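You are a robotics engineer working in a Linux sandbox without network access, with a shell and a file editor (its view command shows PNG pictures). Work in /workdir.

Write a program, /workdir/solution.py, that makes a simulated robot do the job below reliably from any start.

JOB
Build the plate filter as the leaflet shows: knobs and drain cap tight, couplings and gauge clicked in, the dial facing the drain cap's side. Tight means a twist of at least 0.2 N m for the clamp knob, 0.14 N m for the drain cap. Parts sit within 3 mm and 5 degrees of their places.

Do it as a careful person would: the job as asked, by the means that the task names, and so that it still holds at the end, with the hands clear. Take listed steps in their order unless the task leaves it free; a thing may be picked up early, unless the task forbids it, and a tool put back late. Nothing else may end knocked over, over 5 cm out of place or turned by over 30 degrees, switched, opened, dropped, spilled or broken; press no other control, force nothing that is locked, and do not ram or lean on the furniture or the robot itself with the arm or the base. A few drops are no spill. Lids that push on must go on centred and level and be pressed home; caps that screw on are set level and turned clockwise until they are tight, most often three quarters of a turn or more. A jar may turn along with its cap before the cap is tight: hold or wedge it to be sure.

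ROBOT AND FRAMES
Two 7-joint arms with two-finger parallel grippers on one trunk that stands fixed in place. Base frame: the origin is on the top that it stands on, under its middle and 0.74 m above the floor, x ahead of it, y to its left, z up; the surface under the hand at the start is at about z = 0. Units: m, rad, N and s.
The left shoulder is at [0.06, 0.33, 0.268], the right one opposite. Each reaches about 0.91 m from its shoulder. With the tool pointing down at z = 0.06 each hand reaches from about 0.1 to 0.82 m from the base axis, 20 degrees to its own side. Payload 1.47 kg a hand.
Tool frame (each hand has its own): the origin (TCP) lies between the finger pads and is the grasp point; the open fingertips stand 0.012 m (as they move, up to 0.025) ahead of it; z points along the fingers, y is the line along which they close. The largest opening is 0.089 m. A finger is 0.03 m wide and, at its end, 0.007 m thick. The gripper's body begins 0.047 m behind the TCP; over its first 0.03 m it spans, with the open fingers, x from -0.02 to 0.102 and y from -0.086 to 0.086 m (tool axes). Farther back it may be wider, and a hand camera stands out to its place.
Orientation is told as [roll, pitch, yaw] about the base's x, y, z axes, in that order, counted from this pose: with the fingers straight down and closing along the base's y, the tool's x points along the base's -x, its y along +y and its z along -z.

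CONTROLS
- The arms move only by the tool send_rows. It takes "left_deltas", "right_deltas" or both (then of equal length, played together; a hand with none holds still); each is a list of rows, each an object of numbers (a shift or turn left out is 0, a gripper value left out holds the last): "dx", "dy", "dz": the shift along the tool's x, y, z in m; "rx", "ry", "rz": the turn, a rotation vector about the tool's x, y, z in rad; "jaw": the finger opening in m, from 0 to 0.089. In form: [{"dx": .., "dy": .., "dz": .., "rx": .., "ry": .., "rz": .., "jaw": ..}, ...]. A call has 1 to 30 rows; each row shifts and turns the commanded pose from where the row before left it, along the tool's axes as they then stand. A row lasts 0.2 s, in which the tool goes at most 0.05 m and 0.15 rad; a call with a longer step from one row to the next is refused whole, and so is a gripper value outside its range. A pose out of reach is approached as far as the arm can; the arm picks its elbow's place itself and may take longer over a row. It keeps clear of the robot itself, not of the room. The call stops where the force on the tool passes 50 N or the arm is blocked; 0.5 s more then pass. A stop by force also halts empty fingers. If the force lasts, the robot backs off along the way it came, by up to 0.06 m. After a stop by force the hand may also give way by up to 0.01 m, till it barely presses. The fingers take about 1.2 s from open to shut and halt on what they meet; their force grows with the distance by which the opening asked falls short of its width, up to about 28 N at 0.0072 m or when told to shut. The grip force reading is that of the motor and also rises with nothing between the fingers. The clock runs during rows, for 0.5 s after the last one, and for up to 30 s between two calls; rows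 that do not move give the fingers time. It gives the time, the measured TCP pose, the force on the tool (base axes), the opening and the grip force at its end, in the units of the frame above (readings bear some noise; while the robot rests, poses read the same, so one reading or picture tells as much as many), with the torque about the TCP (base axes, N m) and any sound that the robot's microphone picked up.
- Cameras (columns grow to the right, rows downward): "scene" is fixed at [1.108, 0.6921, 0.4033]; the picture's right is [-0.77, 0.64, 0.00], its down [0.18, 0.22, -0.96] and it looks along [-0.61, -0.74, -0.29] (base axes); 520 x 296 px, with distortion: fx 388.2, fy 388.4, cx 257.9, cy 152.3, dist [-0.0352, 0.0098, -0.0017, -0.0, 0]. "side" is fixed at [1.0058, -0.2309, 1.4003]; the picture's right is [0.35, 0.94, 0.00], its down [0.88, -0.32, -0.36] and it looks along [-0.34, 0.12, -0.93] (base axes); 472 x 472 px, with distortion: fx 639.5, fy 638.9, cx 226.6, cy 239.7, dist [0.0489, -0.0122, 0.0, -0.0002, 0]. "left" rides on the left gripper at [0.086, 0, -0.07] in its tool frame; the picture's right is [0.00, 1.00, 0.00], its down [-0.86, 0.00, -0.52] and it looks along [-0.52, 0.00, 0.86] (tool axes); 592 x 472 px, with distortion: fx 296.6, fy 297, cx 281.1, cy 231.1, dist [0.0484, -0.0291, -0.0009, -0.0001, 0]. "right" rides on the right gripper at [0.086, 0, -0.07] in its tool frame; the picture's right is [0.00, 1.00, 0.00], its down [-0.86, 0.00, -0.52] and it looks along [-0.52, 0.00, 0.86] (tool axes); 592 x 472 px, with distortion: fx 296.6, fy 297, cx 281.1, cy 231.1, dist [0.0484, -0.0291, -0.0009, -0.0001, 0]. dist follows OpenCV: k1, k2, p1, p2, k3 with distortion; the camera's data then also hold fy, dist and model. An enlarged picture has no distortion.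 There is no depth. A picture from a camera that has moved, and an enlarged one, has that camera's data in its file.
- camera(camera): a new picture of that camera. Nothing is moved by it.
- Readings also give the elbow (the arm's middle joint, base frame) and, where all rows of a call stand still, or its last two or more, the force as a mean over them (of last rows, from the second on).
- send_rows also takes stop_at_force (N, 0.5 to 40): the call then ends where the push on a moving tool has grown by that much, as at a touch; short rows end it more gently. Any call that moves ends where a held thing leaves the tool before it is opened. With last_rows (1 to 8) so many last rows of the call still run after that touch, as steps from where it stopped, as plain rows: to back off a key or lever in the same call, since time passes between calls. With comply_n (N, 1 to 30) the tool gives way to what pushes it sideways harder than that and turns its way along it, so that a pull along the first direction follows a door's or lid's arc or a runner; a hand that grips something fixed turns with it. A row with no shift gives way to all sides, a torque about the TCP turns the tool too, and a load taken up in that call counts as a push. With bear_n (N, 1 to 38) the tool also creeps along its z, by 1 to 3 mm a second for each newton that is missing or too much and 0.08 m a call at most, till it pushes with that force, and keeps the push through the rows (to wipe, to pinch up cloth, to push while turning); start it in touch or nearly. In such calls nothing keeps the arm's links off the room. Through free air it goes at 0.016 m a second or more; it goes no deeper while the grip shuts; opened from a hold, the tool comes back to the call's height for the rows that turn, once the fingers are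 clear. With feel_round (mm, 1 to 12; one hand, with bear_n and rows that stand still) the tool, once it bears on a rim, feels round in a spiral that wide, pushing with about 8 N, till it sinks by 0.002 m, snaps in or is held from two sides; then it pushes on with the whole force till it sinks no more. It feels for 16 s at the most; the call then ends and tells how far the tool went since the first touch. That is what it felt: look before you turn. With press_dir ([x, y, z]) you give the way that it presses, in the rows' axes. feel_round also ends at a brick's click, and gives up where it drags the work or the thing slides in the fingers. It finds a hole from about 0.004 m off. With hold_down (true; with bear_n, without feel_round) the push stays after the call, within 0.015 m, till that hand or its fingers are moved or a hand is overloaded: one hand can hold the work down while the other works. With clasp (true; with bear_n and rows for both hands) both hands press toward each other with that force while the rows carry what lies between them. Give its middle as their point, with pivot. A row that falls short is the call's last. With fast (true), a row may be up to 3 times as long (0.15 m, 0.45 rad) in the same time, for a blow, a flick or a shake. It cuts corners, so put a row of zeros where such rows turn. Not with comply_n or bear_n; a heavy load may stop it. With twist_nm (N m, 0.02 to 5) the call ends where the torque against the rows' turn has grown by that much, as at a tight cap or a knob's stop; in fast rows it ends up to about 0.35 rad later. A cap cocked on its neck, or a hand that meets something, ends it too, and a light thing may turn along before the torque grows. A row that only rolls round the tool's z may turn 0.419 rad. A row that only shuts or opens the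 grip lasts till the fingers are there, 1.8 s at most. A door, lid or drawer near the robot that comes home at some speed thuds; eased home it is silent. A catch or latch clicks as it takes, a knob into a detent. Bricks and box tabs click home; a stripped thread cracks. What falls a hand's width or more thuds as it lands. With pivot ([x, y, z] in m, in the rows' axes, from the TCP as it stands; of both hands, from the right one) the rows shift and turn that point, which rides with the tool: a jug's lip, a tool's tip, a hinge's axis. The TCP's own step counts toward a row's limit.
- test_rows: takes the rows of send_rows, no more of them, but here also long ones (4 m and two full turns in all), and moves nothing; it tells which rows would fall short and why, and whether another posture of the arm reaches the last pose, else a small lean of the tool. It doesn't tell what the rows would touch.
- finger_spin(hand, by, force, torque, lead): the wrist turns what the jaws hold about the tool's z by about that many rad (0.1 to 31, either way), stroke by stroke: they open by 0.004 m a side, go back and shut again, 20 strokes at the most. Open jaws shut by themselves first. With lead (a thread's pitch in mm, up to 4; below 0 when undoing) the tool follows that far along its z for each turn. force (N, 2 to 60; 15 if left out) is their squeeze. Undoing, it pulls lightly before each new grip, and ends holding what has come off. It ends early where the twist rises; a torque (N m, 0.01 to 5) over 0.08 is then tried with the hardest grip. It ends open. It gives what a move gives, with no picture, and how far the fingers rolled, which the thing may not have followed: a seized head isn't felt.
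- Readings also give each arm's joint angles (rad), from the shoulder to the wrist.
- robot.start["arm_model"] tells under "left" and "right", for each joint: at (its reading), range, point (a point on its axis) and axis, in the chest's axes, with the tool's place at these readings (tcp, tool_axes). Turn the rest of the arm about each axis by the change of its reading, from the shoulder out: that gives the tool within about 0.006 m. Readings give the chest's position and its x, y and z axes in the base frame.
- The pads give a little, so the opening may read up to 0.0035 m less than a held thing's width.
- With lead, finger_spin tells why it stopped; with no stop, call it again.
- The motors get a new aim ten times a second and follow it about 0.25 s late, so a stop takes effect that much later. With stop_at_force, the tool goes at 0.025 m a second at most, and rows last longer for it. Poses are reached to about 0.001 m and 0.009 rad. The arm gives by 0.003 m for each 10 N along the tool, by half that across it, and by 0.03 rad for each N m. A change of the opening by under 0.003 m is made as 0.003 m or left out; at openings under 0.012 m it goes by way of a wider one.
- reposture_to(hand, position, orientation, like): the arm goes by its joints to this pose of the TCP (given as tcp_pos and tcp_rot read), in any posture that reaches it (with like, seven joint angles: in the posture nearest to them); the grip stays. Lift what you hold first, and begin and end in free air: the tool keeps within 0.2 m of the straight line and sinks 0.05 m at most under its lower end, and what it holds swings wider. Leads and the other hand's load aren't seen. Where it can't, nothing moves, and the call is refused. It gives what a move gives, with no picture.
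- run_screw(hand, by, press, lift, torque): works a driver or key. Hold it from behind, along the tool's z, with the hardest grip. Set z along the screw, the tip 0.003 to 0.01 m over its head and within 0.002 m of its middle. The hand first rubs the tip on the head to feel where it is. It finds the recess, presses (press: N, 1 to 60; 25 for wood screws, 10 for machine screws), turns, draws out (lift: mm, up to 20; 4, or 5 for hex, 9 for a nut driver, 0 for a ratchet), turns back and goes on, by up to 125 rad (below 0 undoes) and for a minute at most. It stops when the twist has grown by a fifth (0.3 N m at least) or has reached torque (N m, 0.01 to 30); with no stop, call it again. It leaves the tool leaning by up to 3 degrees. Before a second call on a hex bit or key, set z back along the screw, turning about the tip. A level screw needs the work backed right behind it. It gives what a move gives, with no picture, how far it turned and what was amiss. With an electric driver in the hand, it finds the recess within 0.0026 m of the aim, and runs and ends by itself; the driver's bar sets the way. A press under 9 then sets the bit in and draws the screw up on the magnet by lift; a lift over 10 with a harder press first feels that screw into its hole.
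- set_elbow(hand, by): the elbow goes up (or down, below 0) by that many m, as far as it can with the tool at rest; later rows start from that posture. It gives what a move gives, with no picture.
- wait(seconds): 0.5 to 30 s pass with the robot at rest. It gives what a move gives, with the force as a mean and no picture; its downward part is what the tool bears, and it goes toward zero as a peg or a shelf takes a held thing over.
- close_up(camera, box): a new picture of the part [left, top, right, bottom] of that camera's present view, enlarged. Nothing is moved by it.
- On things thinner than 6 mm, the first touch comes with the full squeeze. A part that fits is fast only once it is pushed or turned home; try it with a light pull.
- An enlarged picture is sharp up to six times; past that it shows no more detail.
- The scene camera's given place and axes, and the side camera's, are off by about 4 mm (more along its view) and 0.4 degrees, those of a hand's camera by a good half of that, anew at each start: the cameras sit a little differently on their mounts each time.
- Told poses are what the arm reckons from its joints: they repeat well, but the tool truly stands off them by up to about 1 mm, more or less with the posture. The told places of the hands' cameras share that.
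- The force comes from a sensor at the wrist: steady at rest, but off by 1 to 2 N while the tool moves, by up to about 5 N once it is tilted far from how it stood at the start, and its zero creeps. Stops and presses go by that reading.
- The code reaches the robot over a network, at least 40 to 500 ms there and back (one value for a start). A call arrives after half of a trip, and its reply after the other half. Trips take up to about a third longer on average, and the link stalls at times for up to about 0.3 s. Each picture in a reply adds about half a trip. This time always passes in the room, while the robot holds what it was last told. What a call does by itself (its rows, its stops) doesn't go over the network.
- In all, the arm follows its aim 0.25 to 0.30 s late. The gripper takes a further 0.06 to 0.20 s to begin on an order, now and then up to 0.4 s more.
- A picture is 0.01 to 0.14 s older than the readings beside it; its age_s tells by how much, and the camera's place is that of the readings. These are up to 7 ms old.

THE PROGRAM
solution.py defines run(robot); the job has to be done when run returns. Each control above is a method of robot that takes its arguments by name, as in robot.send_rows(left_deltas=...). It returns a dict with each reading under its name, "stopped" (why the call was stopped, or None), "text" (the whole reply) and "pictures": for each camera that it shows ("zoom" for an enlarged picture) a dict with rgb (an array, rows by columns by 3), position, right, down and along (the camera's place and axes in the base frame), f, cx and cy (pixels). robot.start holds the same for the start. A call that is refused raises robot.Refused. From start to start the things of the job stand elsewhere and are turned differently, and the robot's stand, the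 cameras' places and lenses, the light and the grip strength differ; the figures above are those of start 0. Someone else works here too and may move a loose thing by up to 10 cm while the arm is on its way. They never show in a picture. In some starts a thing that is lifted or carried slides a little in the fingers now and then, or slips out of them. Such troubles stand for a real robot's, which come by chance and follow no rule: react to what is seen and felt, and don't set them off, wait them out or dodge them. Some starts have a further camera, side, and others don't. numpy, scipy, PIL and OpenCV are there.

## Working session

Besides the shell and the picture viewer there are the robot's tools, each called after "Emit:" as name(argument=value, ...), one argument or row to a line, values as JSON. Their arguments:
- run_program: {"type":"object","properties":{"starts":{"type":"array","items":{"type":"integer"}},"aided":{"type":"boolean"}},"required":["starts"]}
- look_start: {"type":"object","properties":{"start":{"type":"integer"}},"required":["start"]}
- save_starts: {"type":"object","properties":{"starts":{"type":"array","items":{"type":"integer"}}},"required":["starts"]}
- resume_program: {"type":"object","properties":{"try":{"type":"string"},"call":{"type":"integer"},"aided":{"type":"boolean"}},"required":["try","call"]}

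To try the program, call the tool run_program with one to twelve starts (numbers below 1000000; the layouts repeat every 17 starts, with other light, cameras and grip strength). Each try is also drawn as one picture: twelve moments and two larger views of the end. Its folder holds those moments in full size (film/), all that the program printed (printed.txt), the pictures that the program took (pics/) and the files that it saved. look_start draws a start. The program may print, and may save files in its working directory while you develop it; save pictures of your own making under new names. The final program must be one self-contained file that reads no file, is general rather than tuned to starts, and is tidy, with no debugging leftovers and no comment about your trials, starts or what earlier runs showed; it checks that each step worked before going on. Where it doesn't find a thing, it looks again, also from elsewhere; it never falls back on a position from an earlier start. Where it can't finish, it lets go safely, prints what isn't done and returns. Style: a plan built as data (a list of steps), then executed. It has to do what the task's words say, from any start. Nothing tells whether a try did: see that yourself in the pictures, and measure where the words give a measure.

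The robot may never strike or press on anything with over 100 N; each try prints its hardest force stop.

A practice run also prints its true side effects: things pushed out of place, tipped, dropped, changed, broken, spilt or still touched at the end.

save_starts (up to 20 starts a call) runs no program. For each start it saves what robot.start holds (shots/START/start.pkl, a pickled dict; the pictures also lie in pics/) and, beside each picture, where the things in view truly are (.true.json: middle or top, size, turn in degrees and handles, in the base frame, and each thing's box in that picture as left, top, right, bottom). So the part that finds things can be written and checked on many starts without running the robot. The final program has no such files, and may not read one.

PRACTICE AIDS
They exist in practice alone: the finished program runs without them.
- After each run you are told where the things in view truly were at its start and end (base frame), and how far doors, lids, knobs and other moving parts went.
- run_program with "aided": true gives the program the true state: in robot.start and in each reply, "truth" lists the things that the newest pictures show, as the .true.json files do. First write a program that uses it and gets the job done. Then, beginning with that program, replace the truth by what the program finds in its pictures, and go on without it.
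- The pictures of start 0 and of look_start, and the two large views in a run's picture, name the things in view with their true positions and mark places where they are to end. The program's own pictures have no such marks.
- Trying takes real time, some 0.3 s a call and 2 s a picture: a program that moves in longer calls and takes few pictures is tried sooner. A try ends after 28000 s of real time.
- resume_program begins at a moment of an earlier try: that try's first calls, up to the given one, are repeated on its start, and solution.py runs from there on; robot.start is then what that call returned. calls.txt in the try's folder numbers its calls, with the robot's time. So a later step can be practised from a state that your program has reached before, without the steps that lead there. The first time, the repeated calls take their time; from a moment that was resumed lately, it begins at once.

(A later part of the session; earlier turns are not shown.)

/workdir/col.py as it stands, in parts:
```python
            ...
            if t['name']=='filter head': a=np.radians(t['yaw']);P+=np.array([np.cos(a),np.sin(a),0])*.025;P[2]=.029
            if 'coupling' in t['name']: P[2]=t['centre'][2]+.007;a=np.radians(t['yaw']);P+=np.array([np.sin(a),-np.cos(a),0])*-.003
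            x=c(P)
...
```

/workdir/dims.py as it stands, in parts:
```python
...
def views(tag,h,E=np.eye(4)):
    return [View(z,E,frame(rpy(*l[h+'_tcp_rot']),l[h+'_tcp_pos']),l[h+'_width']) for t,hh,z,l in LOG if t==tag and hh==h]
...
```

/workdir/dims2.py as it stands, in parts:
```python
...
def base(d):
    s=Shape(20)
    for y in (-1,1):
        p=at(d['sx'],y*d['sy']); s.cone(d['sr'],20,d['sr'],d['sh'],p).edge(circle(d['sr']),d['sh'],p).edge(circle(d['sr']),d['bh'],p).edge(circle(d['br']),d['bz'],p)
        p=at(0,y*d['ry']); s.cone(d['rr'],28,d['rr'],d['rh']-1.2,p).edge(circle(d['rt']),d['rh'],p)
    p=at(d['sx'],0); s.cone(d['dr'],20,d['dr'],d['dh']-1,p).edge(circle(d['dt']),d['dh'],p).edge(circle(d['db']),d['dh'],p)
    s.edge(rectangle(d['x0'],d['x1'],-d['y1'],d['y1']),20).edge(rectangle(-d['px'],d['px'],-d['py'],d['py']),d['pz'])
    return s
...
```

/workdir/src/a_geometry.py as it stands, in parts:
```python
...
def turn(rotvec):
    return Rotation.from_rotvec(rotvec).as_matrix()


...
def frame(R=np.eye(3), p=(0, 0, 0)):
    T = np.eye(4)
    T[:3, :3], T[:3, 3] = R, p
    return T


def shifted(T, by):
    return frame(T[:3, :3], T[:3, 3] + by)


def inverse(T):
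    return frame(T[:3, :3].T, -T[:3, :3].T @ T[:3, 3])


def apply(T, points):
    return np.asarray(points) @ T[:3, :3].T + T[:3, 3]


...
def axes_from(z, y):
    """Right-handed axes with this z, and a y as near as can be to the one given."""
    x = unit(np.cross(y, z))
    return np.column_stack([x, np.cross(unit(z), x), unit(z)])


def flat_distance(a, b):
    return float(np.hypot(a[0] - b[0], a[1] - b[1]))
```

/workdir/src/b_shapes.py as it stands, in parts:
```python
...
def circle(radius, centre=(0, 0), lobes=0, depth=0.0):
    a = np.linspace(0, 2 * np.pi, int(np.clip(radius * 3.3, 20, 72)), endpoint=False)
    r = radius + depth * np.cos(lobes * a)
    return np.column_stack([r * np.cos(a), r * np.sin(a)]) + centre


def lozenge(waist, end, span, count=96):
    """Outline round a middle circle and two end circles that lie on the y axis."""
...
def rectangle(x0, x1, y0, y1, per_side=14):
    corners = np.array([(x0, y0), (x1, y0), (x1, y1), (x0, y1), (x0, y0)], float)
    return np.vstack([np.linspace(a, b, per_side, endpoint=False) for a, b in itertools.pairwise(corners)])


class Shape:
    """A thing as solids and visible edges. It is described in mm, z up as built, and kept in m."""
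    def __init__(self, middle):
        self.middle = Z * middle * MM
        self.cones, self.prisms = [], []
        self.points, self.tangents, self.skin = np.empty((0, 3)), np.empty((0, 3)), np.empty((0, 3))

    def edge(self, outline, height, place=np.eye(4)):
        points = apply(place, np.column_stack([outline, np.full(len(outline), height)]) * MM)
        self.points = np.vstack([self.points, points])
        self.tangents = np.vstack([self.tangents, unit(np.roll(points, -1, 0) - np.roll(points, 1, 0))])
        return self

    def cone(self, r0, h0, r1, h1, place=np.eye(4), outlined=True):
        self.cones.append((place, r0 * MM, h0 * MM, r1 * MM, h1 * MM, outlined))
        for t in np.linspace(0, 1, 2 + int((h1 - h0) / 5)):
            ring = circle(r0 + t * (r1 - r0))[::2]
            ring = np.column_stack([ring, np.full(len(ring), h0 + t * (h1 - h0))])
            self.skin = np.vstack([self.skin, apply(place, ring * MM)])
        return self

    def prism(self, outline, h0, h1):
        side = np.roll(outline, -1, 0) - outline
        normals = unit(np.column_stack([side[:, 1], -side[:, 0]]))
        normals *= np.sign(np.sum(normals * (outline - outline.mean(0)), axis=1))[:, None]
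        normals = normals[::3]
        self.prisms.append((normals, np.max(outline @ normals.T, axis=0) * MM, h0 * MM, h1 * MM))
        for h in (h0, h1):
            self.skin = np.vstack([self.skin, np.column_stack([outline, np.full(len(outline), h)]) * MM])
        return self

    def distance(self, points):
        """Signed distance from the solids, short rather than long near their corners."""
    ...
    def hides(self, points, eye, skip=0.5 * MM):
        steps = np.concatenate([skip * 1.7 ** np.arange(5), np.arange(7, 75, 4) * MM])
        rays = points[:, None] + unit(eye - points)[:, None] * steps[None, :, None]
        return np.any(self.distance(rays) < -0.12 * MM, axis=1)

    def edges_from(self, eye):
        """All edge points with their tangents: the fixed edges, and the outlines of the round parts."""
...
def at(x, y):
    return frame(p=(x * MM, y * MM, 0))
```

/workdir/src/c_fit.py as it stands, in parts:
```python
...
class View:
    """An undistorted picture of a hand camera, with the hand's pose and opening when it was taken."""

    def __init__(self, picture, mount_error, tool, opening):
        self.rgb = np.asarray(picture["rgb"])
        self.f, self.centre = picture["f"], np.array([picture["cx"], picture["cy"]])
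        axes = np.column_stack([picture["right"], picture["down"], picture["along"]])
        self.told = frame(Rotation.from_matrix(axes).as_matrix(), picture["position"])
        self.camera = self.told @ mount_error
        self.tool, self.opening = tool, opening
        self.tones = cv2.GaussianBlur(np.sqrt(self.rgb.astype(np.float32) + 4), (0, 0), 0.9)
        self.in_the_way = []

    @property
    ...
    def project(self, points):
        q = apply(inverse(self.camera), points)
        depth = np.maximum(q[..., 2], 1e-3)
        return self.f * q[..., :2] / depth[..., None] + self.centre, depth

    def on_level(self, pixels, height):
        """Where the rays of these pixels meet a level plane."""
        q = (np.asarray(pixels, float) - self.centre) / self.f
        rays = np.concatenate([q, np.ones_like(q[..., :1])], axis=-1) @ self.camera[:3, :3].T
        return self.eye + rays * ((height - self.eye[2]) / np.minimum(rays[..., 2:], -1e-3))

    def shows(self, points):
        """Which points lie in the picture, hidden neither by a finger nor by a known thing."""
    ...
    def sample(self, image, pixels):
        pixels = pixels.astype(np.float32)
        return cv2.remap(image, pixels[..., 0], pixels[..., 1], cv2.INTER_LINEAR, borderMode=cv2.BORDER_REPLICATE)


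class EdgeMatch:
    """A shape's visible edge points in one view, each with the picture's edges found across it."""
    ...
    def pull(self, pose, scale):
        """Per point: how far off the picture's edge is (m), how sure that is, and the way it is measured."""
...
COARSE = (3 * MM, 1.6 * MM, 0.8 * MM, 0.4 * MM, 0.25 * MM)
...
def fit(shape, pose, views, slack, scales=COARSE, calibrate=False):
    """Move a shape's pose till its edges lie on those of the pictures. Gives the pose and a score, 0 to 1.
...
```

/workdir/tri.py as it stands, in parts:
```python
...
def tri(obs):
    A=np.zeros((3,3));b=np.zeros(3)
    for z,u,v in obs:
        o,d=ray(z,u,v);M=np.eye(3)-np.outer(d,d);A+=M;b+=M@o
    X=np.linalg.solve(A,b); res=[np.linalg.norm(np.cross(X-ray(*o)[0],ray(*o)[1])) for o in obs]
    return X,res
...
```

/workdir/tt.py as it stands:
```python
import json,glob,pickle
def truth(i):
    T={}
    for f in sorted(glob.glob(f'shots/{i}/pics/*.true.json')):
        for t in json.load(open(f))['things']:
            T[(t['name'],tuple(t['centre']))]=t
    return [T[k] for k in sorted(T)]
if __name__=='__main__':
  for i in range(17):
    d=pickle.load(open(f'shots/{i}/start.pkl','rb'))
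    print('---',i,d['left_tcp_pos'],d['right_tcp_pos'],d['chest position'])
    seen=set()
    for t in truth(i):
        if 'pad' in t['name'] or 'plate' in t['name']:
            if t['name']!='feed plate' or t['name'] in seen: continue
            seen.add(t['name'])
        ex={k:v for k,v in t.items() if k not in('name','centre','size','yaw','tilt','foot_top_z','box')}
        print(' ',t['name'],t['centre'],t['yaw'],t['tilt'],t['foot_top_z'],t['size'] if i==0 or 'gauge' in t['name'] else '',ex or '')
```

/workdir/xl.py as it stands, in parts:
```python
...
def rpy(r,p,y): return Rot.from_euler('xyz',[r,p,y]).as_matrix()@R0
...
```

View /workdir/v/a.png

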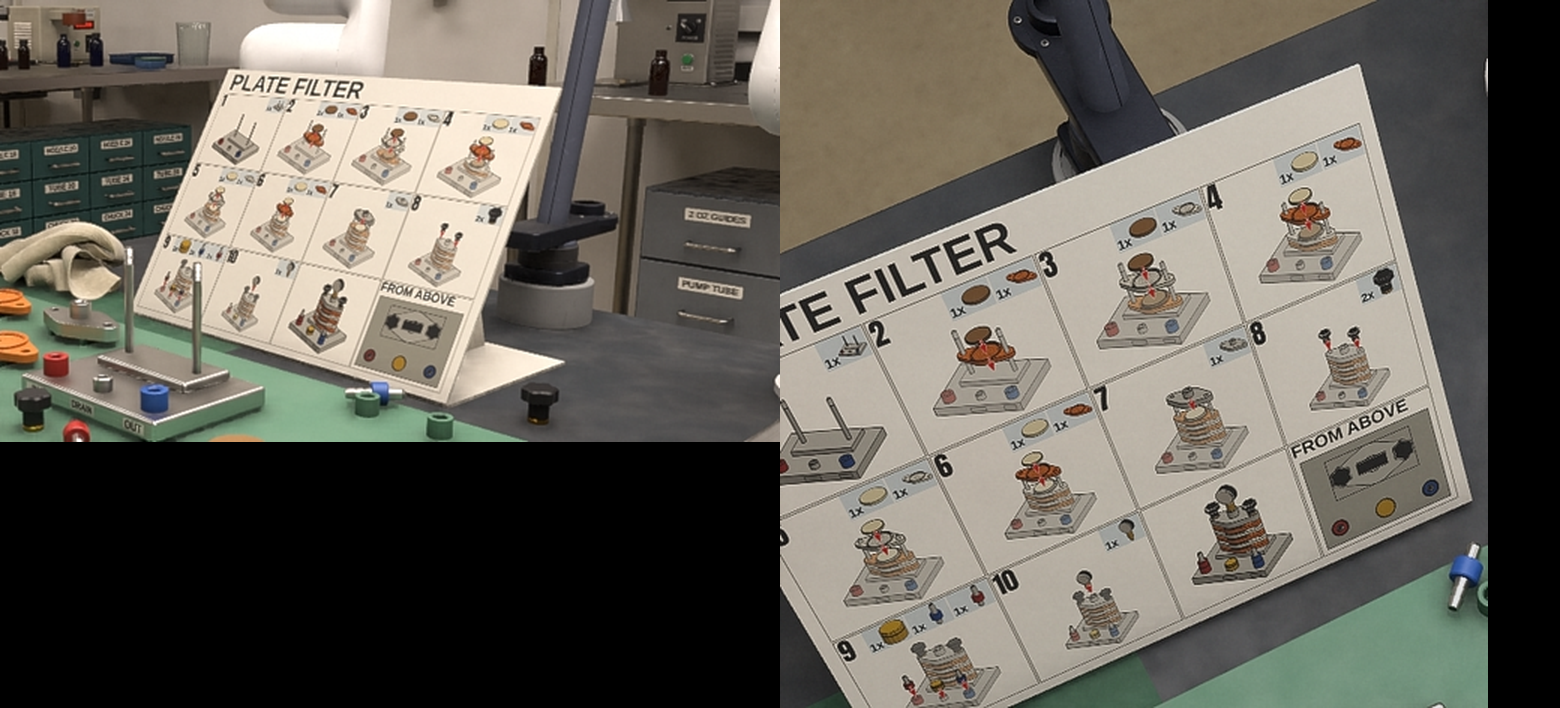

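View /workdir/v/b.png

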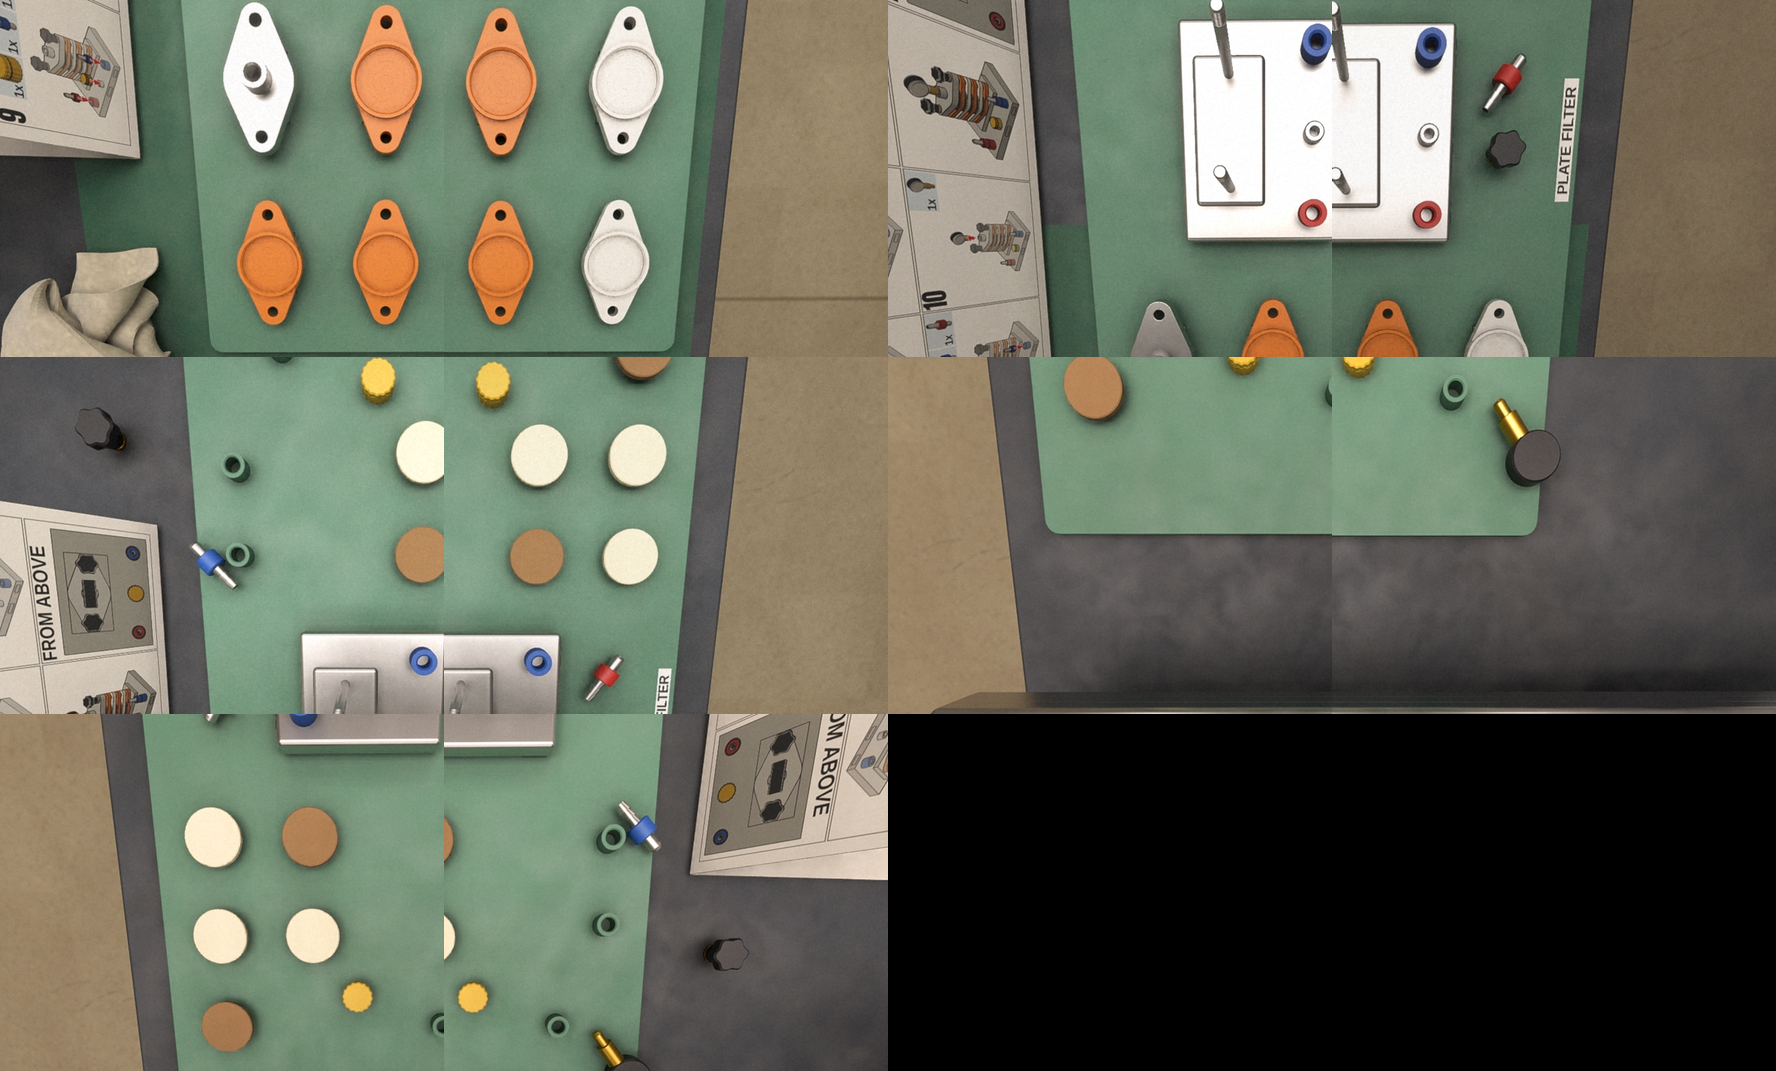

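```bash
cd /workdir && cat > fx.py <<'E'
exec(open('dims.py').read().split("if __name__")[0])
from tri import tri,ray
L=pickle.load(open('runs/008_start21/log.pkl','rb'))
sc,si=L[0][2],L[1][2]
tr=tri([(sc,560/1.5,88/1.5),(si,579/1.5,65/1.5)]);br=tri([(sc,449/1.5,403/1.5),(si,691/1.5,501/1.5)]);print(tr,br)
V=[View(z,np.eye(4),np.eye(4),0.089) for t,h,z,l in L[2:]]
def g(i,u,v,z): return V[i].on_level(((u-(i%4)*444)/.75,(v-(i//4)*357)/.75),z).round(4)
print('leaf BL',g(0,140,158,0),'BR',g(4,158,524,0),g(9,690,874,0))
print('mat',g(0,183,20,.008),g(0,208,330,.008),g(0,300,352,.008),g(1,700,20,.008),g(6,1200,534,.008),g(6,1035,420,.008),g(7,1545,400,.008))
print('table edge',g(1,730,200,0),'side table',g(6,1200,693,0.08))
print('holders',g(4,233,465,.0235),g(4,238,553,.0235),g(9,558,1026,.0235),g(9,606,924,.0235))
print('pads',g(8,213,836,.022),g(8,227,1026,.022))
d=np.array(tr[0])-br[0];print('lean',np.degrees(np.arctan2(np.hypot(*d[:2]),d[2])),np.linalg.norm(d))
# rails from the tilted view
V=views('feed','right');v=V[1];print('rails',[v.on_level(((u-444)/.75,w/.75),.015).round(4) for u,w in((588,97),(751,97))])
v=views('head','right')[1];print('rails',[v.on_level(((u-1332)/.75,w/.75),.015).round(4) for u,w in((1479,80),(1639,80))])
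E
python3 fx.py; python3 -c "
from PIL import Image
W=Image.new('RGB',(1500,500))
for k,(i,b) in enumerate([(2,(40,80,240,280)),(7,(150,20,350,220)),(13,(100,50,300,250))]):
    W.paste(Image.open(f'shots/{i}/pics/000_right.png').crop(b).resize((500,500),Image.BICUBIC),(500*k,0))
W.save('v/a.png')"
```

```text
(array([0.18593559, 0.10142082, 0.26298504]), [np.float64(0.0013160187934907449), np.float64(0.0013160187934905846)]) (array([0.33445882, 0.09768927, 0.00304672]), [np.float64(0.0006409785155162721), np.float64(0.0006409785155163062)])
leaf BL [ 0.3213 -0.3205  0.    ] BR [0.3348 0.1006 0.    ] [0.3369 0.0948 0.    ]
mat [ 0.3726 -0.2163  0.008 ] [ 0.3719 -0.4743  0.008 ] [ 0.4569 -0.4959  0.008 ] [ 0.6971 -0.2155  0.008 ] [0.5664 0.3401 0.008 ] [0.6992 0.2513 0.008 ] [0.3762 0.2328 0.008 ]
table edge [ 0.7431 -0.3563  0.    ] side table [0.5596 0.4616 0.08  ]
holders [0.4112 0.1426 0.0235] [0.4112 0.0743 0.0235] [0.4527 0.227  0.0235] [0.4155 0.1385 0.0235]
pads [0.6449 0.0699 0.022 ] [0.6446 0.2277 0.022 ]
lean 29.750515913331416 0.29940107557882445
rails [array([ 0.5076, -0.4381,  0.015 ]), array([ 0.5074, -0.3905,  0.015 ])]
rails [array([ 0.4083, -0.293 ,  0.015 ]), array([ 0.4084, -0.2449,  0.015 ])]
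```

View /workdir/v/a.png

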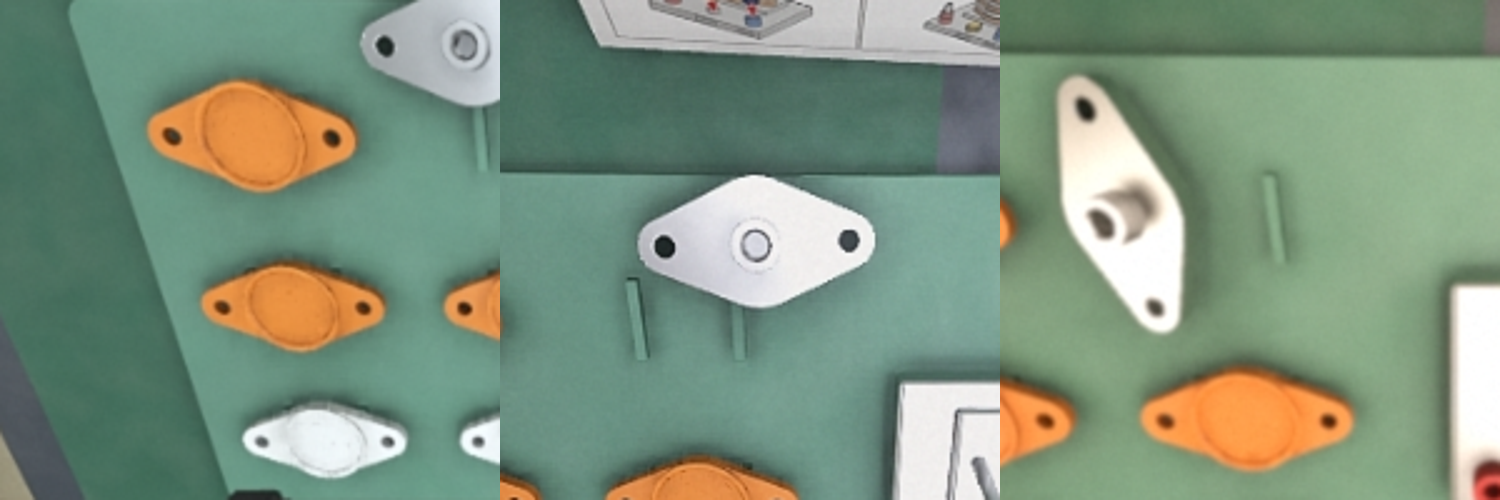

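```bash
cd /workdir
python3 - <<'E'
import re
p='src/b_shapes.py'; s=open(p).read()
s=s.replace('''        self.cones, self.prisms = [], []
''','''        self.cones, self.prisms, self.bores = [], [], []
''')
s=s.replace('''    def prism(self, outline, h0, h1):''','''    def bore(self, radius, h0, h1, centre=(0, 0)):
        """A chamfered hole: one can see down to its edge at h0 from the face at h1."""
        self.bores.append((np.array(centre) * MM, radius * MM, h0 * MM, h1 * MM))
        return self.edge(circle(radius, centre), h0)

    def prism(self, outline, h0, h1):''')
s=s.replace('''        return np.any(self.distance(rays) < -0.12 * MM, axis=1)''','''        inside = self.distance(rays) < -0.12 * MM
        for centre, radius, h0, h1 in self.bores:
            rise = rays[..., 2] - h0
            inside &= (rise < 0) | (np.linalg.norm(rays[..., :2] - centre, axis=-1) > radius + rise)
        return np.any(inside, axis=1)''')
s=s.replace("self.bores.append((np.array(centre) * MM, radius * MM, h0 * MM, h1 * MM))","self.bores.append((np.array(centre) * MM, radius * MM, height * MM))").replace("def bore(self, radius, h0, h1, centre=(0, 0)):","def bore(self, radius, height, centre=(0, 0)):").replace('"""A chamfered hole: one can see down to its edge at h0 from the face at h1."""','"""A hole\'s edge at the bottom of its chamfer."""').replace("return self.edge(circle(radius, centre), h0)","return self.edge(circle(radius, centre), height)").replace("for centre, radius, h0, h1 in self.bores:\n            rise = rays[..., 2] - h0","for centre, radius, height in self.bores:\n            rise = rays[..., 2] - height")
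s+='''

ROD_SPAN, ROD_TOP, PEDESTAL_TOP = 42, 125, 29
PORT_X, PORT_SPAN, PORT_TOP, NIPPLE_TOP, BASE_TOP = 66, 62, 36.5, 32.5, 21
LAYER, PLATE_FLOOR, HEAD_THICKNESS, HEAD_TOP, PLUG = 14, 8, 14, 30, 14.2
MAT = (-127, 198, -416, 420)
MAT_THICKNESS = 8
SIDEWAYS = frame(turn(Y * np.pi / 2), Z * 54 * MM)


def base_shape():
    """The base, from the mat's top midway between the rods; x points to the drain's side."""
    s = Shape(20)
    for outline, foot, top in ((rectangle(-37.6, 85.4, -83.5, 83.5), 0, BASE_TOP),
                               (rectangle(-27.8, 27.8, -55.8, 55.8), BASE_TOP, PEDESTAL_TOP)):
        s.prism(outline, foot, top - 0.8).edge(outline, top - 0.7)
    for side in (-1, 1):
        port, rod = at(PORT_X, side * PORT_SPAN), at(0, side * ROD_SPAN)
        s.cone(10.9, BASE_TOP, 10.9, PORT_TOP, port).edge(circle(10.9), PORT_TOP, port).edge(circle(10.9), BASE_TOP, port)
        s.bore(5.4, PORT_TOP - 1.5, (PORT_X, side * PORT_SPAN))
        s.cone(3.8, PEDESTAL_TOP, 3.8, ROD_TOP - 1.2, rod).edge(circle(3), ROD_TOP, rod)
    nipple = at(PORT_X, 0)
    s.cone(8, BASE_TOP, 8, NIPPLE_TOP - 1, nipple)
    return s.edge(circle(6.75), NIPPLE_TOP, nipple).edge(circle(4), NIPPLE_TOP, nipple)


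def mat_shape():
    """The mat with its cups, pad pedestals and plate rails, in the base's frame."""
    s = Shape(0).prism(rectangle(*MAT, per_side=150), -MAT_THICKNESS, 0)
    for x, y in ((-90, 150), (-90, 220), (-50, 310)):
        s.cone(10, 0, 10, 16, at(x, y))
    for x, y in ((65, 150), (65, 230), (145, 150), (145, 230), (145, 310)):
        s.cone(16, 0, 16, 8, at(x, y))
    for x, y, side in itertools.product((-65, 35, 135), (-335, -190), (-24, 24)):
        s.prism(rectangle(x - 26, x + 26, y + side - 2.5, y + side + 2.5, per_side=9), 0, 7)
    return s


def room_shape():
    """What the hands keep out of: the bench top, the higher bench at the left, the clutter at the back right."""
    s = Shape(0).prism(rectangle(-700, 245, -900, 700, per_side=3), -60, -MAT_THICKNESS)
    s.prism(rectangle(-700, 500, 505, 1200, per_side=60), -60, 175)
    s.prism(rectangle(-700, 500, 560, 1200, per_side=60), 175, 250)
    return s.prism(rectangle(-400, -145, -600, -290, per_side=24), -10, 70)


def leaflet_shape():
    """The leaflet's board, upright on the middle of its lower edge, facing x."""
    s = Shape(150)
    for h in range(0, 297, 27):
        s.prism(rectangle(-12, 0, -210, 210, per_side=24), h, h + 27)
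    s.prisms = [s.prisms[0][:2] + (0, 297 * MM)]
    return s


def flange(thickness, middle):
    outline = lozenge(27.9, 11.9, ROD_SPAN)
    s = Shape(middle).prism(outline, 0, thickness).edge(outline, thickness - 0.3).edge(outline, 0.3)
    for side in (-1, 1):
        s.edge(circle(4.7, (0, side * ROD_SPAN)), thickness)
    return s


def plate_shape():
    s = flange(PLATE_FLOOR, 5).cone(27.5, PLATE_FLOOR, 27.5, 10.5, outlined=False)
    return s.edge(circle(27.8), 10.8).edge(circle(25.2), 11)


def head_shape():
    s = flange(HEAD_THICKNESS, 10).cone(11, HEAD_THICKNESS, 11, HEAD_TOP)
    return s.edge(circle(11), HEAD_TOP).edge(circle(6.8), HEAD_TOP).bore(5.4, HEAD_TOP - 1.5)


def pad_shape():
    return Shape(3).cone(22.9, 0.7, 22.9, 5.3).edge(circle(22.9), 5.3).edge(circle(22.9), 0.7)


def knob_shape():
    s = Shape(20).cone(8.4, 0, 8.4, 19.5).cone(12.5, 19.5, 12.5, 29.5, outlined=False)
    s.edge(circle(8.4), 0).edge(circle(8.4), 3.5).edge(circle(12.4, lobes=6, depth=1.18), 30)
    for height in (19.5, 28.5):
        star = circle(13.9, lobes=6, depth=1.18)
        s.edge(star, height)
        s.skin = np.vstack([s.skin, s.points[-len(star):]])
    return s


def cap_shape():
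    return Shape(8.5).cone(13.3, 0, 13.3, 16).edge(circle(12.4), 16.8).edge(circle(13.3), 0).edge(circle(13.3), 16)


def plug(s):
    return s.cone(2.8, 0, 4.9, 2.7).cone(4.9, 2.7, 4.9, PLUG).edge(circle(2.8), 0)


def coupling_shape():
    s = plug(Shape(21.2)).cone(10, PLUG + 0.6, 10, 27.6).edge(circle(9.5), PLUG).edge(circle(9.5), 28.2)
    for height in (28.2, 35.1, 42.1):
        s.cone(5.1, height, 4.1, height + 7).edge(circle(5.1), height)
    return s.edge(circle(4.1), 49.1)


def gauge_shape():
    """The gauge, its dial facing x."""
    s = plug(Shape(45)).cone(7.8, PLUG, 7.8, 35).edge(circle(7.8), PLUG).cone(20, -7.6, 20, 7.6, SIDEWAYS)
    for side in (-1, 1):
        s.edge(circle(20), side * 7.6, SIDEWAYS).edge(circle(18.6), side * 9.1, SIDEWAYS)
    return s


BASE, MAT_SHAPE, ROOM, LEAFLET = base_shape(), mat_shape(), room_shape(), leaflet_shape()
LEAFLET_LEAN = frame(turn(-Y * np.radians(30)))


@dataclass(eq=False)
class Kind:
    name: str
    family: str
    shape: Shape
    count: int
    colours: tuple
    painted: tuple        # radius, foot and top (mm) of a stretch of the axis that has these colours
    blob: tuple           # least and greatest area (mm^2) of a patch of these colours that may be this kind


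PLATE, PAD, COUPLING = plate_shape(), pad_shape(), coupling_shape()
KINDS = {k.name: k for k in (
    Kind("feed plate", "plate", PLATE, 3, ("orange",), (22, 8, 9), (900, 9000)),
    Kind("drain plate", "plate", PLATE, 2, ("white",), (22, 8, 9), (900, 9000)),
    Kind("coarse pad", "pad", PAD, 2, ("brown",), (20, 5, 6), (500, 5000)),
    Kind("fine pad", "pad", PAD, 3, ("white",), (20, 5, 6), (500, 5000)),
    Kind("head", "head", head_shape(), 1, ("white", "steel", "grey"), (24, 13, 14), (900, 9000)),
    Kind("knob", "knob", knob_shape(), 2, ("grey", "black"), (11, 20, 30), (60, 1700)),
    Kind("drain cap", "cap", cap_shape(), 1, ("yellow",), (11, 5, 16), (200, 1600)),
    Kind("red coupling", "coupling", COUPLING, 1, ("red",), (8.5, 16, 26), (70, 900)),
    Kind("blue coupling", "coupling", COUPLING, 1, ("blue",), (8.5, 16, 26), (70, 900)),
    Kind("gauge", "gauge", gauge_shape(), 1, ("yellow",), (5, 15, 30), (80, 900)),
)}


@dataclass(eq=False)
class Part:
    kind: Kind
    pose: np.ndarray
    score: float = 0.0

    @property
    def middle(self):
        return apply(self.pose, self.kind.shape.middle)
'''
open(p,'w').write(s)
E
cat > src/d_search.py <<'E'


# ---------------------------------------------------------------- searching pictures

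MAT_COLOUR = np.array([113.0, 145.0, 125.0])
PALETTE = (     # name, log(red / green), log(blue / green), green; with the mat brought to its own colour
    ("green", -0.25, -0.15, 145), ("green", -0.38, -0.2, 100), ("green", -0.32, -0.18, 55), ("green", -0.2, -0.12, 185),
    ("orange", 0.46, -0.68, 138), ("orange", 0.62, -1.0, 90), ("brown", 0.25, -0.35, 131),
    ("yellow", 0.12, -0.8, 190), ("yellow", 0.17, -1.2, 110), ("yellow", 0.1, -0.9, 70),
    ("red", 0.75, -0.05, 80), ("red", 1.2, 0.0, 40), ("blue", -0.4, 0.45, 110), ("blue", -0.7, 0.8, 55),
    ("white", 0, -0.04, 225), ("steel", 0, 0, 135), ("grey", 0, 0.02, 82), ("black", -0.03, 0, 40),
)
COLOUR_NAMES = np.array([entry[0] for entry in PALETTE])


def colour_features(rgb):
    log = np.log(np.asarray(rgb, np.float32) + 2)
    return np.stack([log[..., 0] - log[..., 1], log[..., 2] - log[..., 1], 0.3 * log[..., 1]], axis=-1)


def colour_mask(view, names):
    if view.labels is None:
        features = colour_features(cv2.GaussianBlur(view.rgb.astype(np.float32), (0, 0), 1.0) * view.gains)
        centres = np.array([(r, b, 0.3 * np.log(g + 2)) for _, r, b, g in PALETTE], np.float32)
        view.labels = np.argmax(features @ centres.T - 0.5 * np.sum(centres ** 2, axis=1), axis=-1)
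    return np.isin(COLOUR_NAMES, names)[view.labels].astype(np.uint8)


def mat_gains(views, base):
    """Channel gains that bring the mat, as one camera sees it, to its own colour."""
    grid = np.array(list(itertools.product(range(MAT[0] + 9, MAT[1], 12), range(MAT[2] + 9, MAT[3], 12), [0])))
    points = apply(base, grid * MM)
    colours = np.vstack([v.sample(v.rgb, v.project(points)[0][None])[0][v.shows(points)] for v in views]).astype(float)
    green = colours[:, 1] > 0.54 * (colours[:, 0] + colours[:, 2])
    return (MAT_COLOUR / np.median(colours[green] if green.sum() > 50 else colours, axis=0)).astype(np.float32)


def patches(view, names, areas, height):
    """Where the patches of these colours lie, if their area (mm^2) suits."""
    mask = cv2.morphologyEx(colour_mask(view, names), cv2.MORPH_CLOSE, np.ones((3, 3)))
    _, _, stats, centres = cv2.connectedComponentsWithStats(mask)
    places = view.on_level(centres[1:], height)
    rays = places - view.eye
    depth = rays @ view.camera[:3, 2]
    area = stats[1:, cv2.CC_STAT_AREA] * (depth / view.f / MM) ** 2 * depth / np.abs(rays[:, 2])
    return places[(area > areas[0]) & (area < areas[1]) & view.shows(places)]


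def edge_maps(view):
    """For eight directions: how clearly an edge runs across that direction near each pixel."""
    if view.maps is None:
        gx, gy = (cv2.Sobel(view.tones, cv2.CV_32F, *d, scale=1 / 8) for d in ((1, 0), (0, 1)))
        energy = [np.sum((gx * np.cos(a) + gy * np.sin(a)) ** 2, axis=2, dtype=np.float32) for a in np.arange(8) * np.pi / 8]
        spread = max(0.8, 0.8 * MM * view.f / (view.eye[2] - 0.02))
        maps = [np.maximum(energy[k] - 3 * energy[k - 4], 0) for k in range(8)]
        view.maps = np.array([cv2.GaussianBlur(m / (m + 0.25 ** 2), (0, 0), spread) for m in maps])
    return view.maps


def sweep(shape, pose, views, shifts):
    """Score a shape at many shifts of a pose. Gives the best score and its pose."""
    total, count = np.zeros(len(shifts)), 0
    middle = apply(pose, shape.middle)
    for view in views:
        eye = apply(inverse(pose), view.eye)
        points, tangents = (a[::2] for a in shape.edges_from(eye))
        keep = ~shape.hides(points, eye)
        pixels = view.project(apply(pose, points[keep]))[0]
        along = view.project(apply(pose, points[keep] + 1e-4 * tangents[keep]))[0] - pixels
        direction = np.round(np.arctan2(-along[:, 0], along[:, 1]) / (np.pi / 8)).astype(int) % 8
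        moves = view.project(middle + shifts)[0] - view.project(middle)[0]
        maps = edge_maps(view)
        u, v = (np.clip(np.rint(pixels[:, k] + moves[:, k, None]).astype(np.int32), 0, maps.shape[2 - k] - 1) for k in (0, 1))
        total += maps[direction, v, u].sum(axis=1)
        count += len(pixels)
    best = np.argmax(total)
    return total[best] / max(count, 1), shifted(pose, shifts[best])


def shift_grid(reach, heights, step=2 * MM):
    run = np.arange(-reach, reach + step / 2, step)
    return np.array(list(itertools.product(run, run, heights)))


def rests(kind):
    """The ways that a kind of part can lie on a level top, as rotations."""
    def spun(R, period, count):
        return [turn(Z * a) @ R for a in np.arange(count) * period / count]
    upright, lying, over = np.eye(3), turn(Y * np.pi / 2), turn(Y * np.pi)
    leaning = turn(Y * np.radians(76)) @ turn(Z * np.pi / 6)
    return {"plate": spun(upright, np.pi, 24), "head": spun(upright, np.pi, 24), "pad": [upright],
            "knob": spun(upright, np.pi / 3, 4) + spun(leaning, 2 * np.pi, 18) + spun(over, np.pi / 3, 4),
            "cap": [upright] + spun(lying, np.pi, 9),
            "coupling": spun(lying, 2 * np.pi, 24),
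            "gauge": spun(lying, 2 * np.pi, 30)}[kind.family]


def resting(kind, R, place, level):
    """The pose of a part that is turned by R and rests on a level, its coloured stretch over place."""
    _, foot, top = kind.painted
    pose = frame(R, place - R @ Z * (foot + top) / 2 * MM)
    return shifted(pose, Z * (level - apply(pose, kind.shape.skin)[:, 2].min()))


def colour_share(kind, pose, views, colours=None, stretch=None):
    """How much of a stretch of the part's axis has the colours in the pictures."""
    radius, foot, top = stretch or kind.painted
    ring = circle(radius)[::2]
    points = apply(pose, np.array([(x, y, h) for x, y in ring for h in (foot, top)]) * MM)
    shares = []
    for view in views:
        if view.shows(points).mean() > 0.6:
            area = np.zeros(view.rgb.shape[:2], np.uint8)
            cv2.fillConvexPoly(area, cv2.convexHull(np.rint(view.project(points)[0]).astype(np.int32)), 1)
            shares.append(colour_mask(view, colours or kind.colours)[area > 0].mean())
    return float(np.mean(shares)) if shares else 0.0


def right_way_up(kind, pose, views):
    """The gauge's and the cap's outlines are the same both ways up: tell them by the face that shows."""
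    if kind.family == "gauge":
        light = colour_share(kind, pose @ SIDEWAYS, views, ("white", "steel"), (13, -1, 1)) > 0.5
        if light != (pose[2, 0] > 0):
            return pose @ frame(turn(Z * np.pi))
    return pose


LOOSE = np.array([5 * MM] * 3 + [0.15, 0.15, 0.2])


def recognise(kind, place, views, level, reach):
    """The best fit of a kind of part about a place, as a Part."""
    views = [v for v in views if v.shows(place + 0.012 * np.array([X, Y, -X, -Y])).sum() >= 3]
    views = sorted(views, key=lambda v: np.linalg.norm(v.project(place)[0] - np.array(v.rgb.shape[1::-1]) / 2))[:3]
    if not views:
        return Part(kind, frame(p=place))
    shifts = shift_grid(reach, np.array([-8, -2, 3, 8]) * MM if len(views) > 1 else [0])
    guesses = sorted((sweep(kind.shape, resting(kind, R, place, level), views, shifts) for R in rests(kind)), key=lambda g: -g[0])
    parts = []
    for _, guess in guesses[:4]:
        pose, score = fit(kind.shape, guess, views, LOOSE, COARSE[1:4])
        share = colour_share(kind, pose, views)
        parts.append(Part(kind, right_way_up(kind, pose, views), score * min(1.0, share / 0.6)))
    return max(parts, key=lambda part: part.score)


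def overlap(a, b):
    """Whether two parts would take up the same room."""
    return any(p.kind.shape.distance(apply(inverse(p.pose), q.middle)) < 5 * MM for p, q in ((a, b), (b, a)))


def find_parts(views, kinds, base, leaflet, known=(), least=0.42):
    """Search the pictures for loose parts of these kinds, best first, leaving out what is known."""
    level, found = base[2, 3], []
    for kind in kinds:
        masks = {"head": [("white", "steel"), kind.colours], "knob": [("black",), kind.colours]}.get(kind.family, [kind.colours])
        places = [p for v in views for names in masks for p in patches(v, names, kind.blob, level + 0.012)]
        tried = []
        for place in places:
            x, y, _ = apply(inverse(base), place) / MM
            off_bench = not (MAT[0] - 150 < x < MAT[1] + 55 and MAT[2] - 70 < y < MAT[3] + 80)
            behind = leaflet is not None and np.all(np.abs(apply(inverse(leaflet), place)[:2] + (0.2, 0)) < (0.2, 0.215))
            on_port = kind.family == "coupling" and np.hypot(x - PORT_X, abs(y) - PORT_SPAN) < 16
            if off_bench or behind or on_port or any(flat_distance(place, p) < 0.008 for p in tried):
                continue
            if any(p.score > 0.6 and p.kind.shape.distance(apply(inverse(p.pose), place)) < 2 * MM
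                   for p in (*known, *found) if kind.family != "head" or p.kind.family != "plate" or p in known):
                continue
            tried.append(place)
            on_base = BASE.distance(np.array([x, y, 10]) * MM) < 0
            part = recognise(kind, place, views, level + on_base * BASE_TOP * MM, 0.02 if kind.family == "head" else 0.012)
            if part.score > least and BASE.distance(apply(inverse(base), part.middle)) > 2 * MM:
                found.append(part)
    chosen = []
    for part in sorted(found, key=lambda p: -p.score):
        if not any(overlap(part, other) for other in (*known, *chosen)):
            chosen.append(part)
    return chosen


def find_base(views):
    """The base's pose and its score, from a red and a blue patch that lie as far apart as its ports."""
    best = (None, 0.0)
    height = (MAT_THICKNESS + PORT_TOP - 5) * MM
    for view in views:
        for red, blue in itertools.product(*(patches(view, (name,), (80, 1100), height) for name in ("red", "blue"))):
            if abs(np.linalg.norm(blue - red) - 2 * PORT_SPAN * MM) < 0.012:
                R = axes_from(Z, blue - red)
                guess = frame(R, (red + blue) / 2 - R @ (PORT_X, 0, PORT_TOP - 5) * MM)
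                trial = fit(BASE, guess, [view], np.array([5 * MM, 5 * MM, 2 * MM, 0.003, 0.003, 0.05]), COARSE[:3])
                best = max(best, trial, key=lambda t: t[1])
    return best


def find_leaflet(views, base):
    """The place of the leaflet's lower edge: light within the board's border, dark outside it. None if unseen."""
    along, up = np.linspace(-200, 200, 17), np.array([15, 40, 70, 100])
    within = [(0, y, 7) for y in along] + [(0, side * 204, h) for side in (-1, 1) for h in up]
    within = apply(LEAFLET_LEAN, np.array(within) * MM)
    around = np.array([(7, y, 0) for y in along] + [(x, side * 217, 0) for side in (-1, 1) for x in (0, -8, -16, -24)]) * MM
    points, signs = np.vstack([within, around]), np.repeat([1.0, -1.0], len(within))
    shifts = np.array(list(itertools.product(np.arange(-330, -125, 4), np.arange(-200, 201, 8), [-MAT_THICKNESS]))) * MM
    light = [cv2.morphologyEx(colour_mask(v, ("white", "steel")), cv2.MORPH_CLOSE, np.ones((7, 7))) for v in views]
    best = (None, 0.45)
    for yaw in np.radians(np.arange(-24, 25, 1.5)):
        world = apply(base, (points @ turn(Z * yaw).T)[None] + shifts[:, None])
        votes, looks = np.zeros(world.shape[:2]), np.zeros(world.shape[:2])
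        for view, mask in zip(views, light):
            u, v = np.rint(view.project(world)[0]).astype(int).transpose(2, 0, 1)
            seen = (u >= 0) & (u < mask.shape[1]) & (v >= 0) & (v < mask.shape[0])
            votes[seen] += mask[v[seen], u[seen]] - 0.5
            looks += seen
        score = np.mean(2 * signs * votes / np.maximum(looks, 1), axis=1)
        if score.max() > best[1]:
            best = (base @ frame(turn(Z * yaw), shifts[np.argmax(score)]), score.max())
    return best[0]
E
python3 - <<'E'
p='/workdir/src/c_fit.py'; s=open(p).read()
s=s.replace("def __init__(self, picture, mount_error, tool, opening):","def __init__(self, picture, mount_error, tool, opening, gains=1.0):")
s=s.replace("        self.in_the_way = []\n","        self.in_the_way, self.gains, self.labels, self.maps = [], gains, None, None\n")
open(p,'w').write(s)
E
cat > dev.py <<'E'
import pickle,sys,time,glob,os
for f in sorted(glob.glob('/workdir/src/*.py')): exec(compile(open(f).read(),f,'exec'))
from xl import rpy
from PIL import Image
from tt import truth
TN={'feed plate':'feed plate','drain plate':'drain plate','coarse pad':'coarse pad','fine pad':'fine pad','filter head':'head','clamp knob':'knob','drain cap':'drain cap','inlet coupling':'red coupling','outlet coupling':'blue coupling'}
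def draw(v,things,scale=1):
    im=cv2.resize(v.rgb,None,fx=scale,fy=scale).copy()
    for shape,pose in things:
        m=EdgeMatch(shape,pose,v,0.001)
        if m.count:
            px,_=v.project(apply(pose,m.points)); vote=m.pull(pose,0.0003)[2]
            for p,w in zip(px,vote): cv2.circle(im,tuple(int(round(x)) for x in (p+0.5)*scale-0.5),1,(0,255,255) if w>0.4 else (255,0,255),-1)
    return im
def sheet(ims,out,cols=3,scale=1):
    h=max(i.shape[0] for i in ims);w=max(i.shape[1] for i in ims)
    W=Image.new('RGB',(w*cols,h*((len(ims)+cols-1)//cols)))
    for k,i in enumerate(ims): W.paste(Image.fromarray(i),((k%cols)*w,(k//cols)*h))
    W.resize((int(W.size[0]*scale),int(W.size[1]*scale)),Image.LANCZOS).save(out)
def compare(parts,T,verbose=True):
    used=set();bad=[];out=[]
    for t in T:
        c=[p for p in parts if p.kind.name==TN[t['name']]]
        cen=lambda p: apply(p.pose,(p.kind.shape.skin.min(0)+p.kind.shape.skin.max(0))/2)
        p=min(c,key=lambda p:np.linalg.norm(cen(p)-t['centre']),default=None)
        if p is None or np.linalg.norm(cen(p)-t['centre'])>0.012: bad.append(('MISS',t['name'],t['centre'])); continue
        used.add(id(p)); tilt=np.degrees(np.arccos(np.clip(p.pose[2,2],-1,1)))
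        e=np.linalg.norm(cen(p)-t['centre'])*1000
        out.append('%s %.2f e%.0f t%+.0f'%(p.kind.name[:6],p.score,e,tilt-t['tilt']))
    for p in parts:
        if id(p) not in used: bad.append(('extra',p.kind.name,p.middle.round(3).tolist(),round(p.score,2),round(np.degrees(np.arccos(np.clip(p.pose[2,2],-1,1))))))
    if verbose: print('  ','; '.join(out))
    print('  ',bad)
E
cat > t1.py <<'E'
exec(open('dev.py').read())
L=pickle.load(open('runs/008_start21/log.pkl','rb'))[2:]
V=[View(z,np.eye(4),frame(rpy(*l[h+'_tcp_rot']),l[h+'_tcp_pos']),0.089) for t,h,z,l in L]
t=time.time();base,s=find_base(V);print(base[:3,3],s,time.time()-t)
for vs in(V[:6],V[6:]):
    g=mat_gains(vs,base);print(g)
    for v in vs: v.gains=g;v.labels=None
t=time.time();lf=find_leaflet(V,base);print(lf,time.time()-t)
t=time.time();P=find_parts(V,KINDS.values(),base,lf);print(time.time()-t)
compare(P,truth(21))
col=dict(green=(0,120,0),orange=(255,128,0),brown=(130,80,30),yellow=(255,255,0),red=(255,0,0),blue=(0,0,255),white=(255,255,255),steel=(170,170,170),grey=(90,90,90),black=(0,0,0))
C=np.array([col[n] for n in COLOUR_NAMES],np.uint8)
sheet([C[v.labels] for v in V[:10]],'v/a.png',5,0.5)
E
python3 t1.py
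```

```text
[ 0.50047629 -0.07699605  0.00618184] 0.9177817741694567 0.2041335105895996
[1.0462962 1.0507246 1.1061947]
[0.94957983 0.9797297  1.0245901 ]
[[ 9.98790240e-01  4.91731506e-02 -2.41264467e-04  3.26580439e-01]
 [-4.91730012e-02  9.98790102e-01  5.90401398e-04 -1.09551670e-01]
 [ 2.70004458e-04 -5.77823456e-04  9.99999797e-01 -1.84089629e-03]
 [ 0.00000000e+00  0.00000000e+00  0.00000000e+00  1.00000000e+00]] 1.6901607513427734
10.309690713882446
   knob 0.59 e4 t+3; coarse 0.64 e4 t+3; coarse 0.62 e5 t+2; drain  0.69 e8 t+8; drain  0.72 e5 t+3; drain  0.77 e4 t+1; feed p 0.79 e6 t+5; feed p 0.84 e4 t+1; head 0.69 e5 t+0; fine p 0.58 e4 t+4; fine p 0.53 e5 t+5; fine p 0.51 e2 t+4; red co 0.62 e4 t+1
   [('MISS', 'clamp knob', [0.305, 0.166, 0.015]), ('MISS', 'feed plate', [0.535, -0.27, 0.021]), ('MISS', 'outlet coupling', [0.388, 0.061, 0.018]), ('extra', 'gauge', [0.39, 0.272, 0.012], 0.54, 91)]
```

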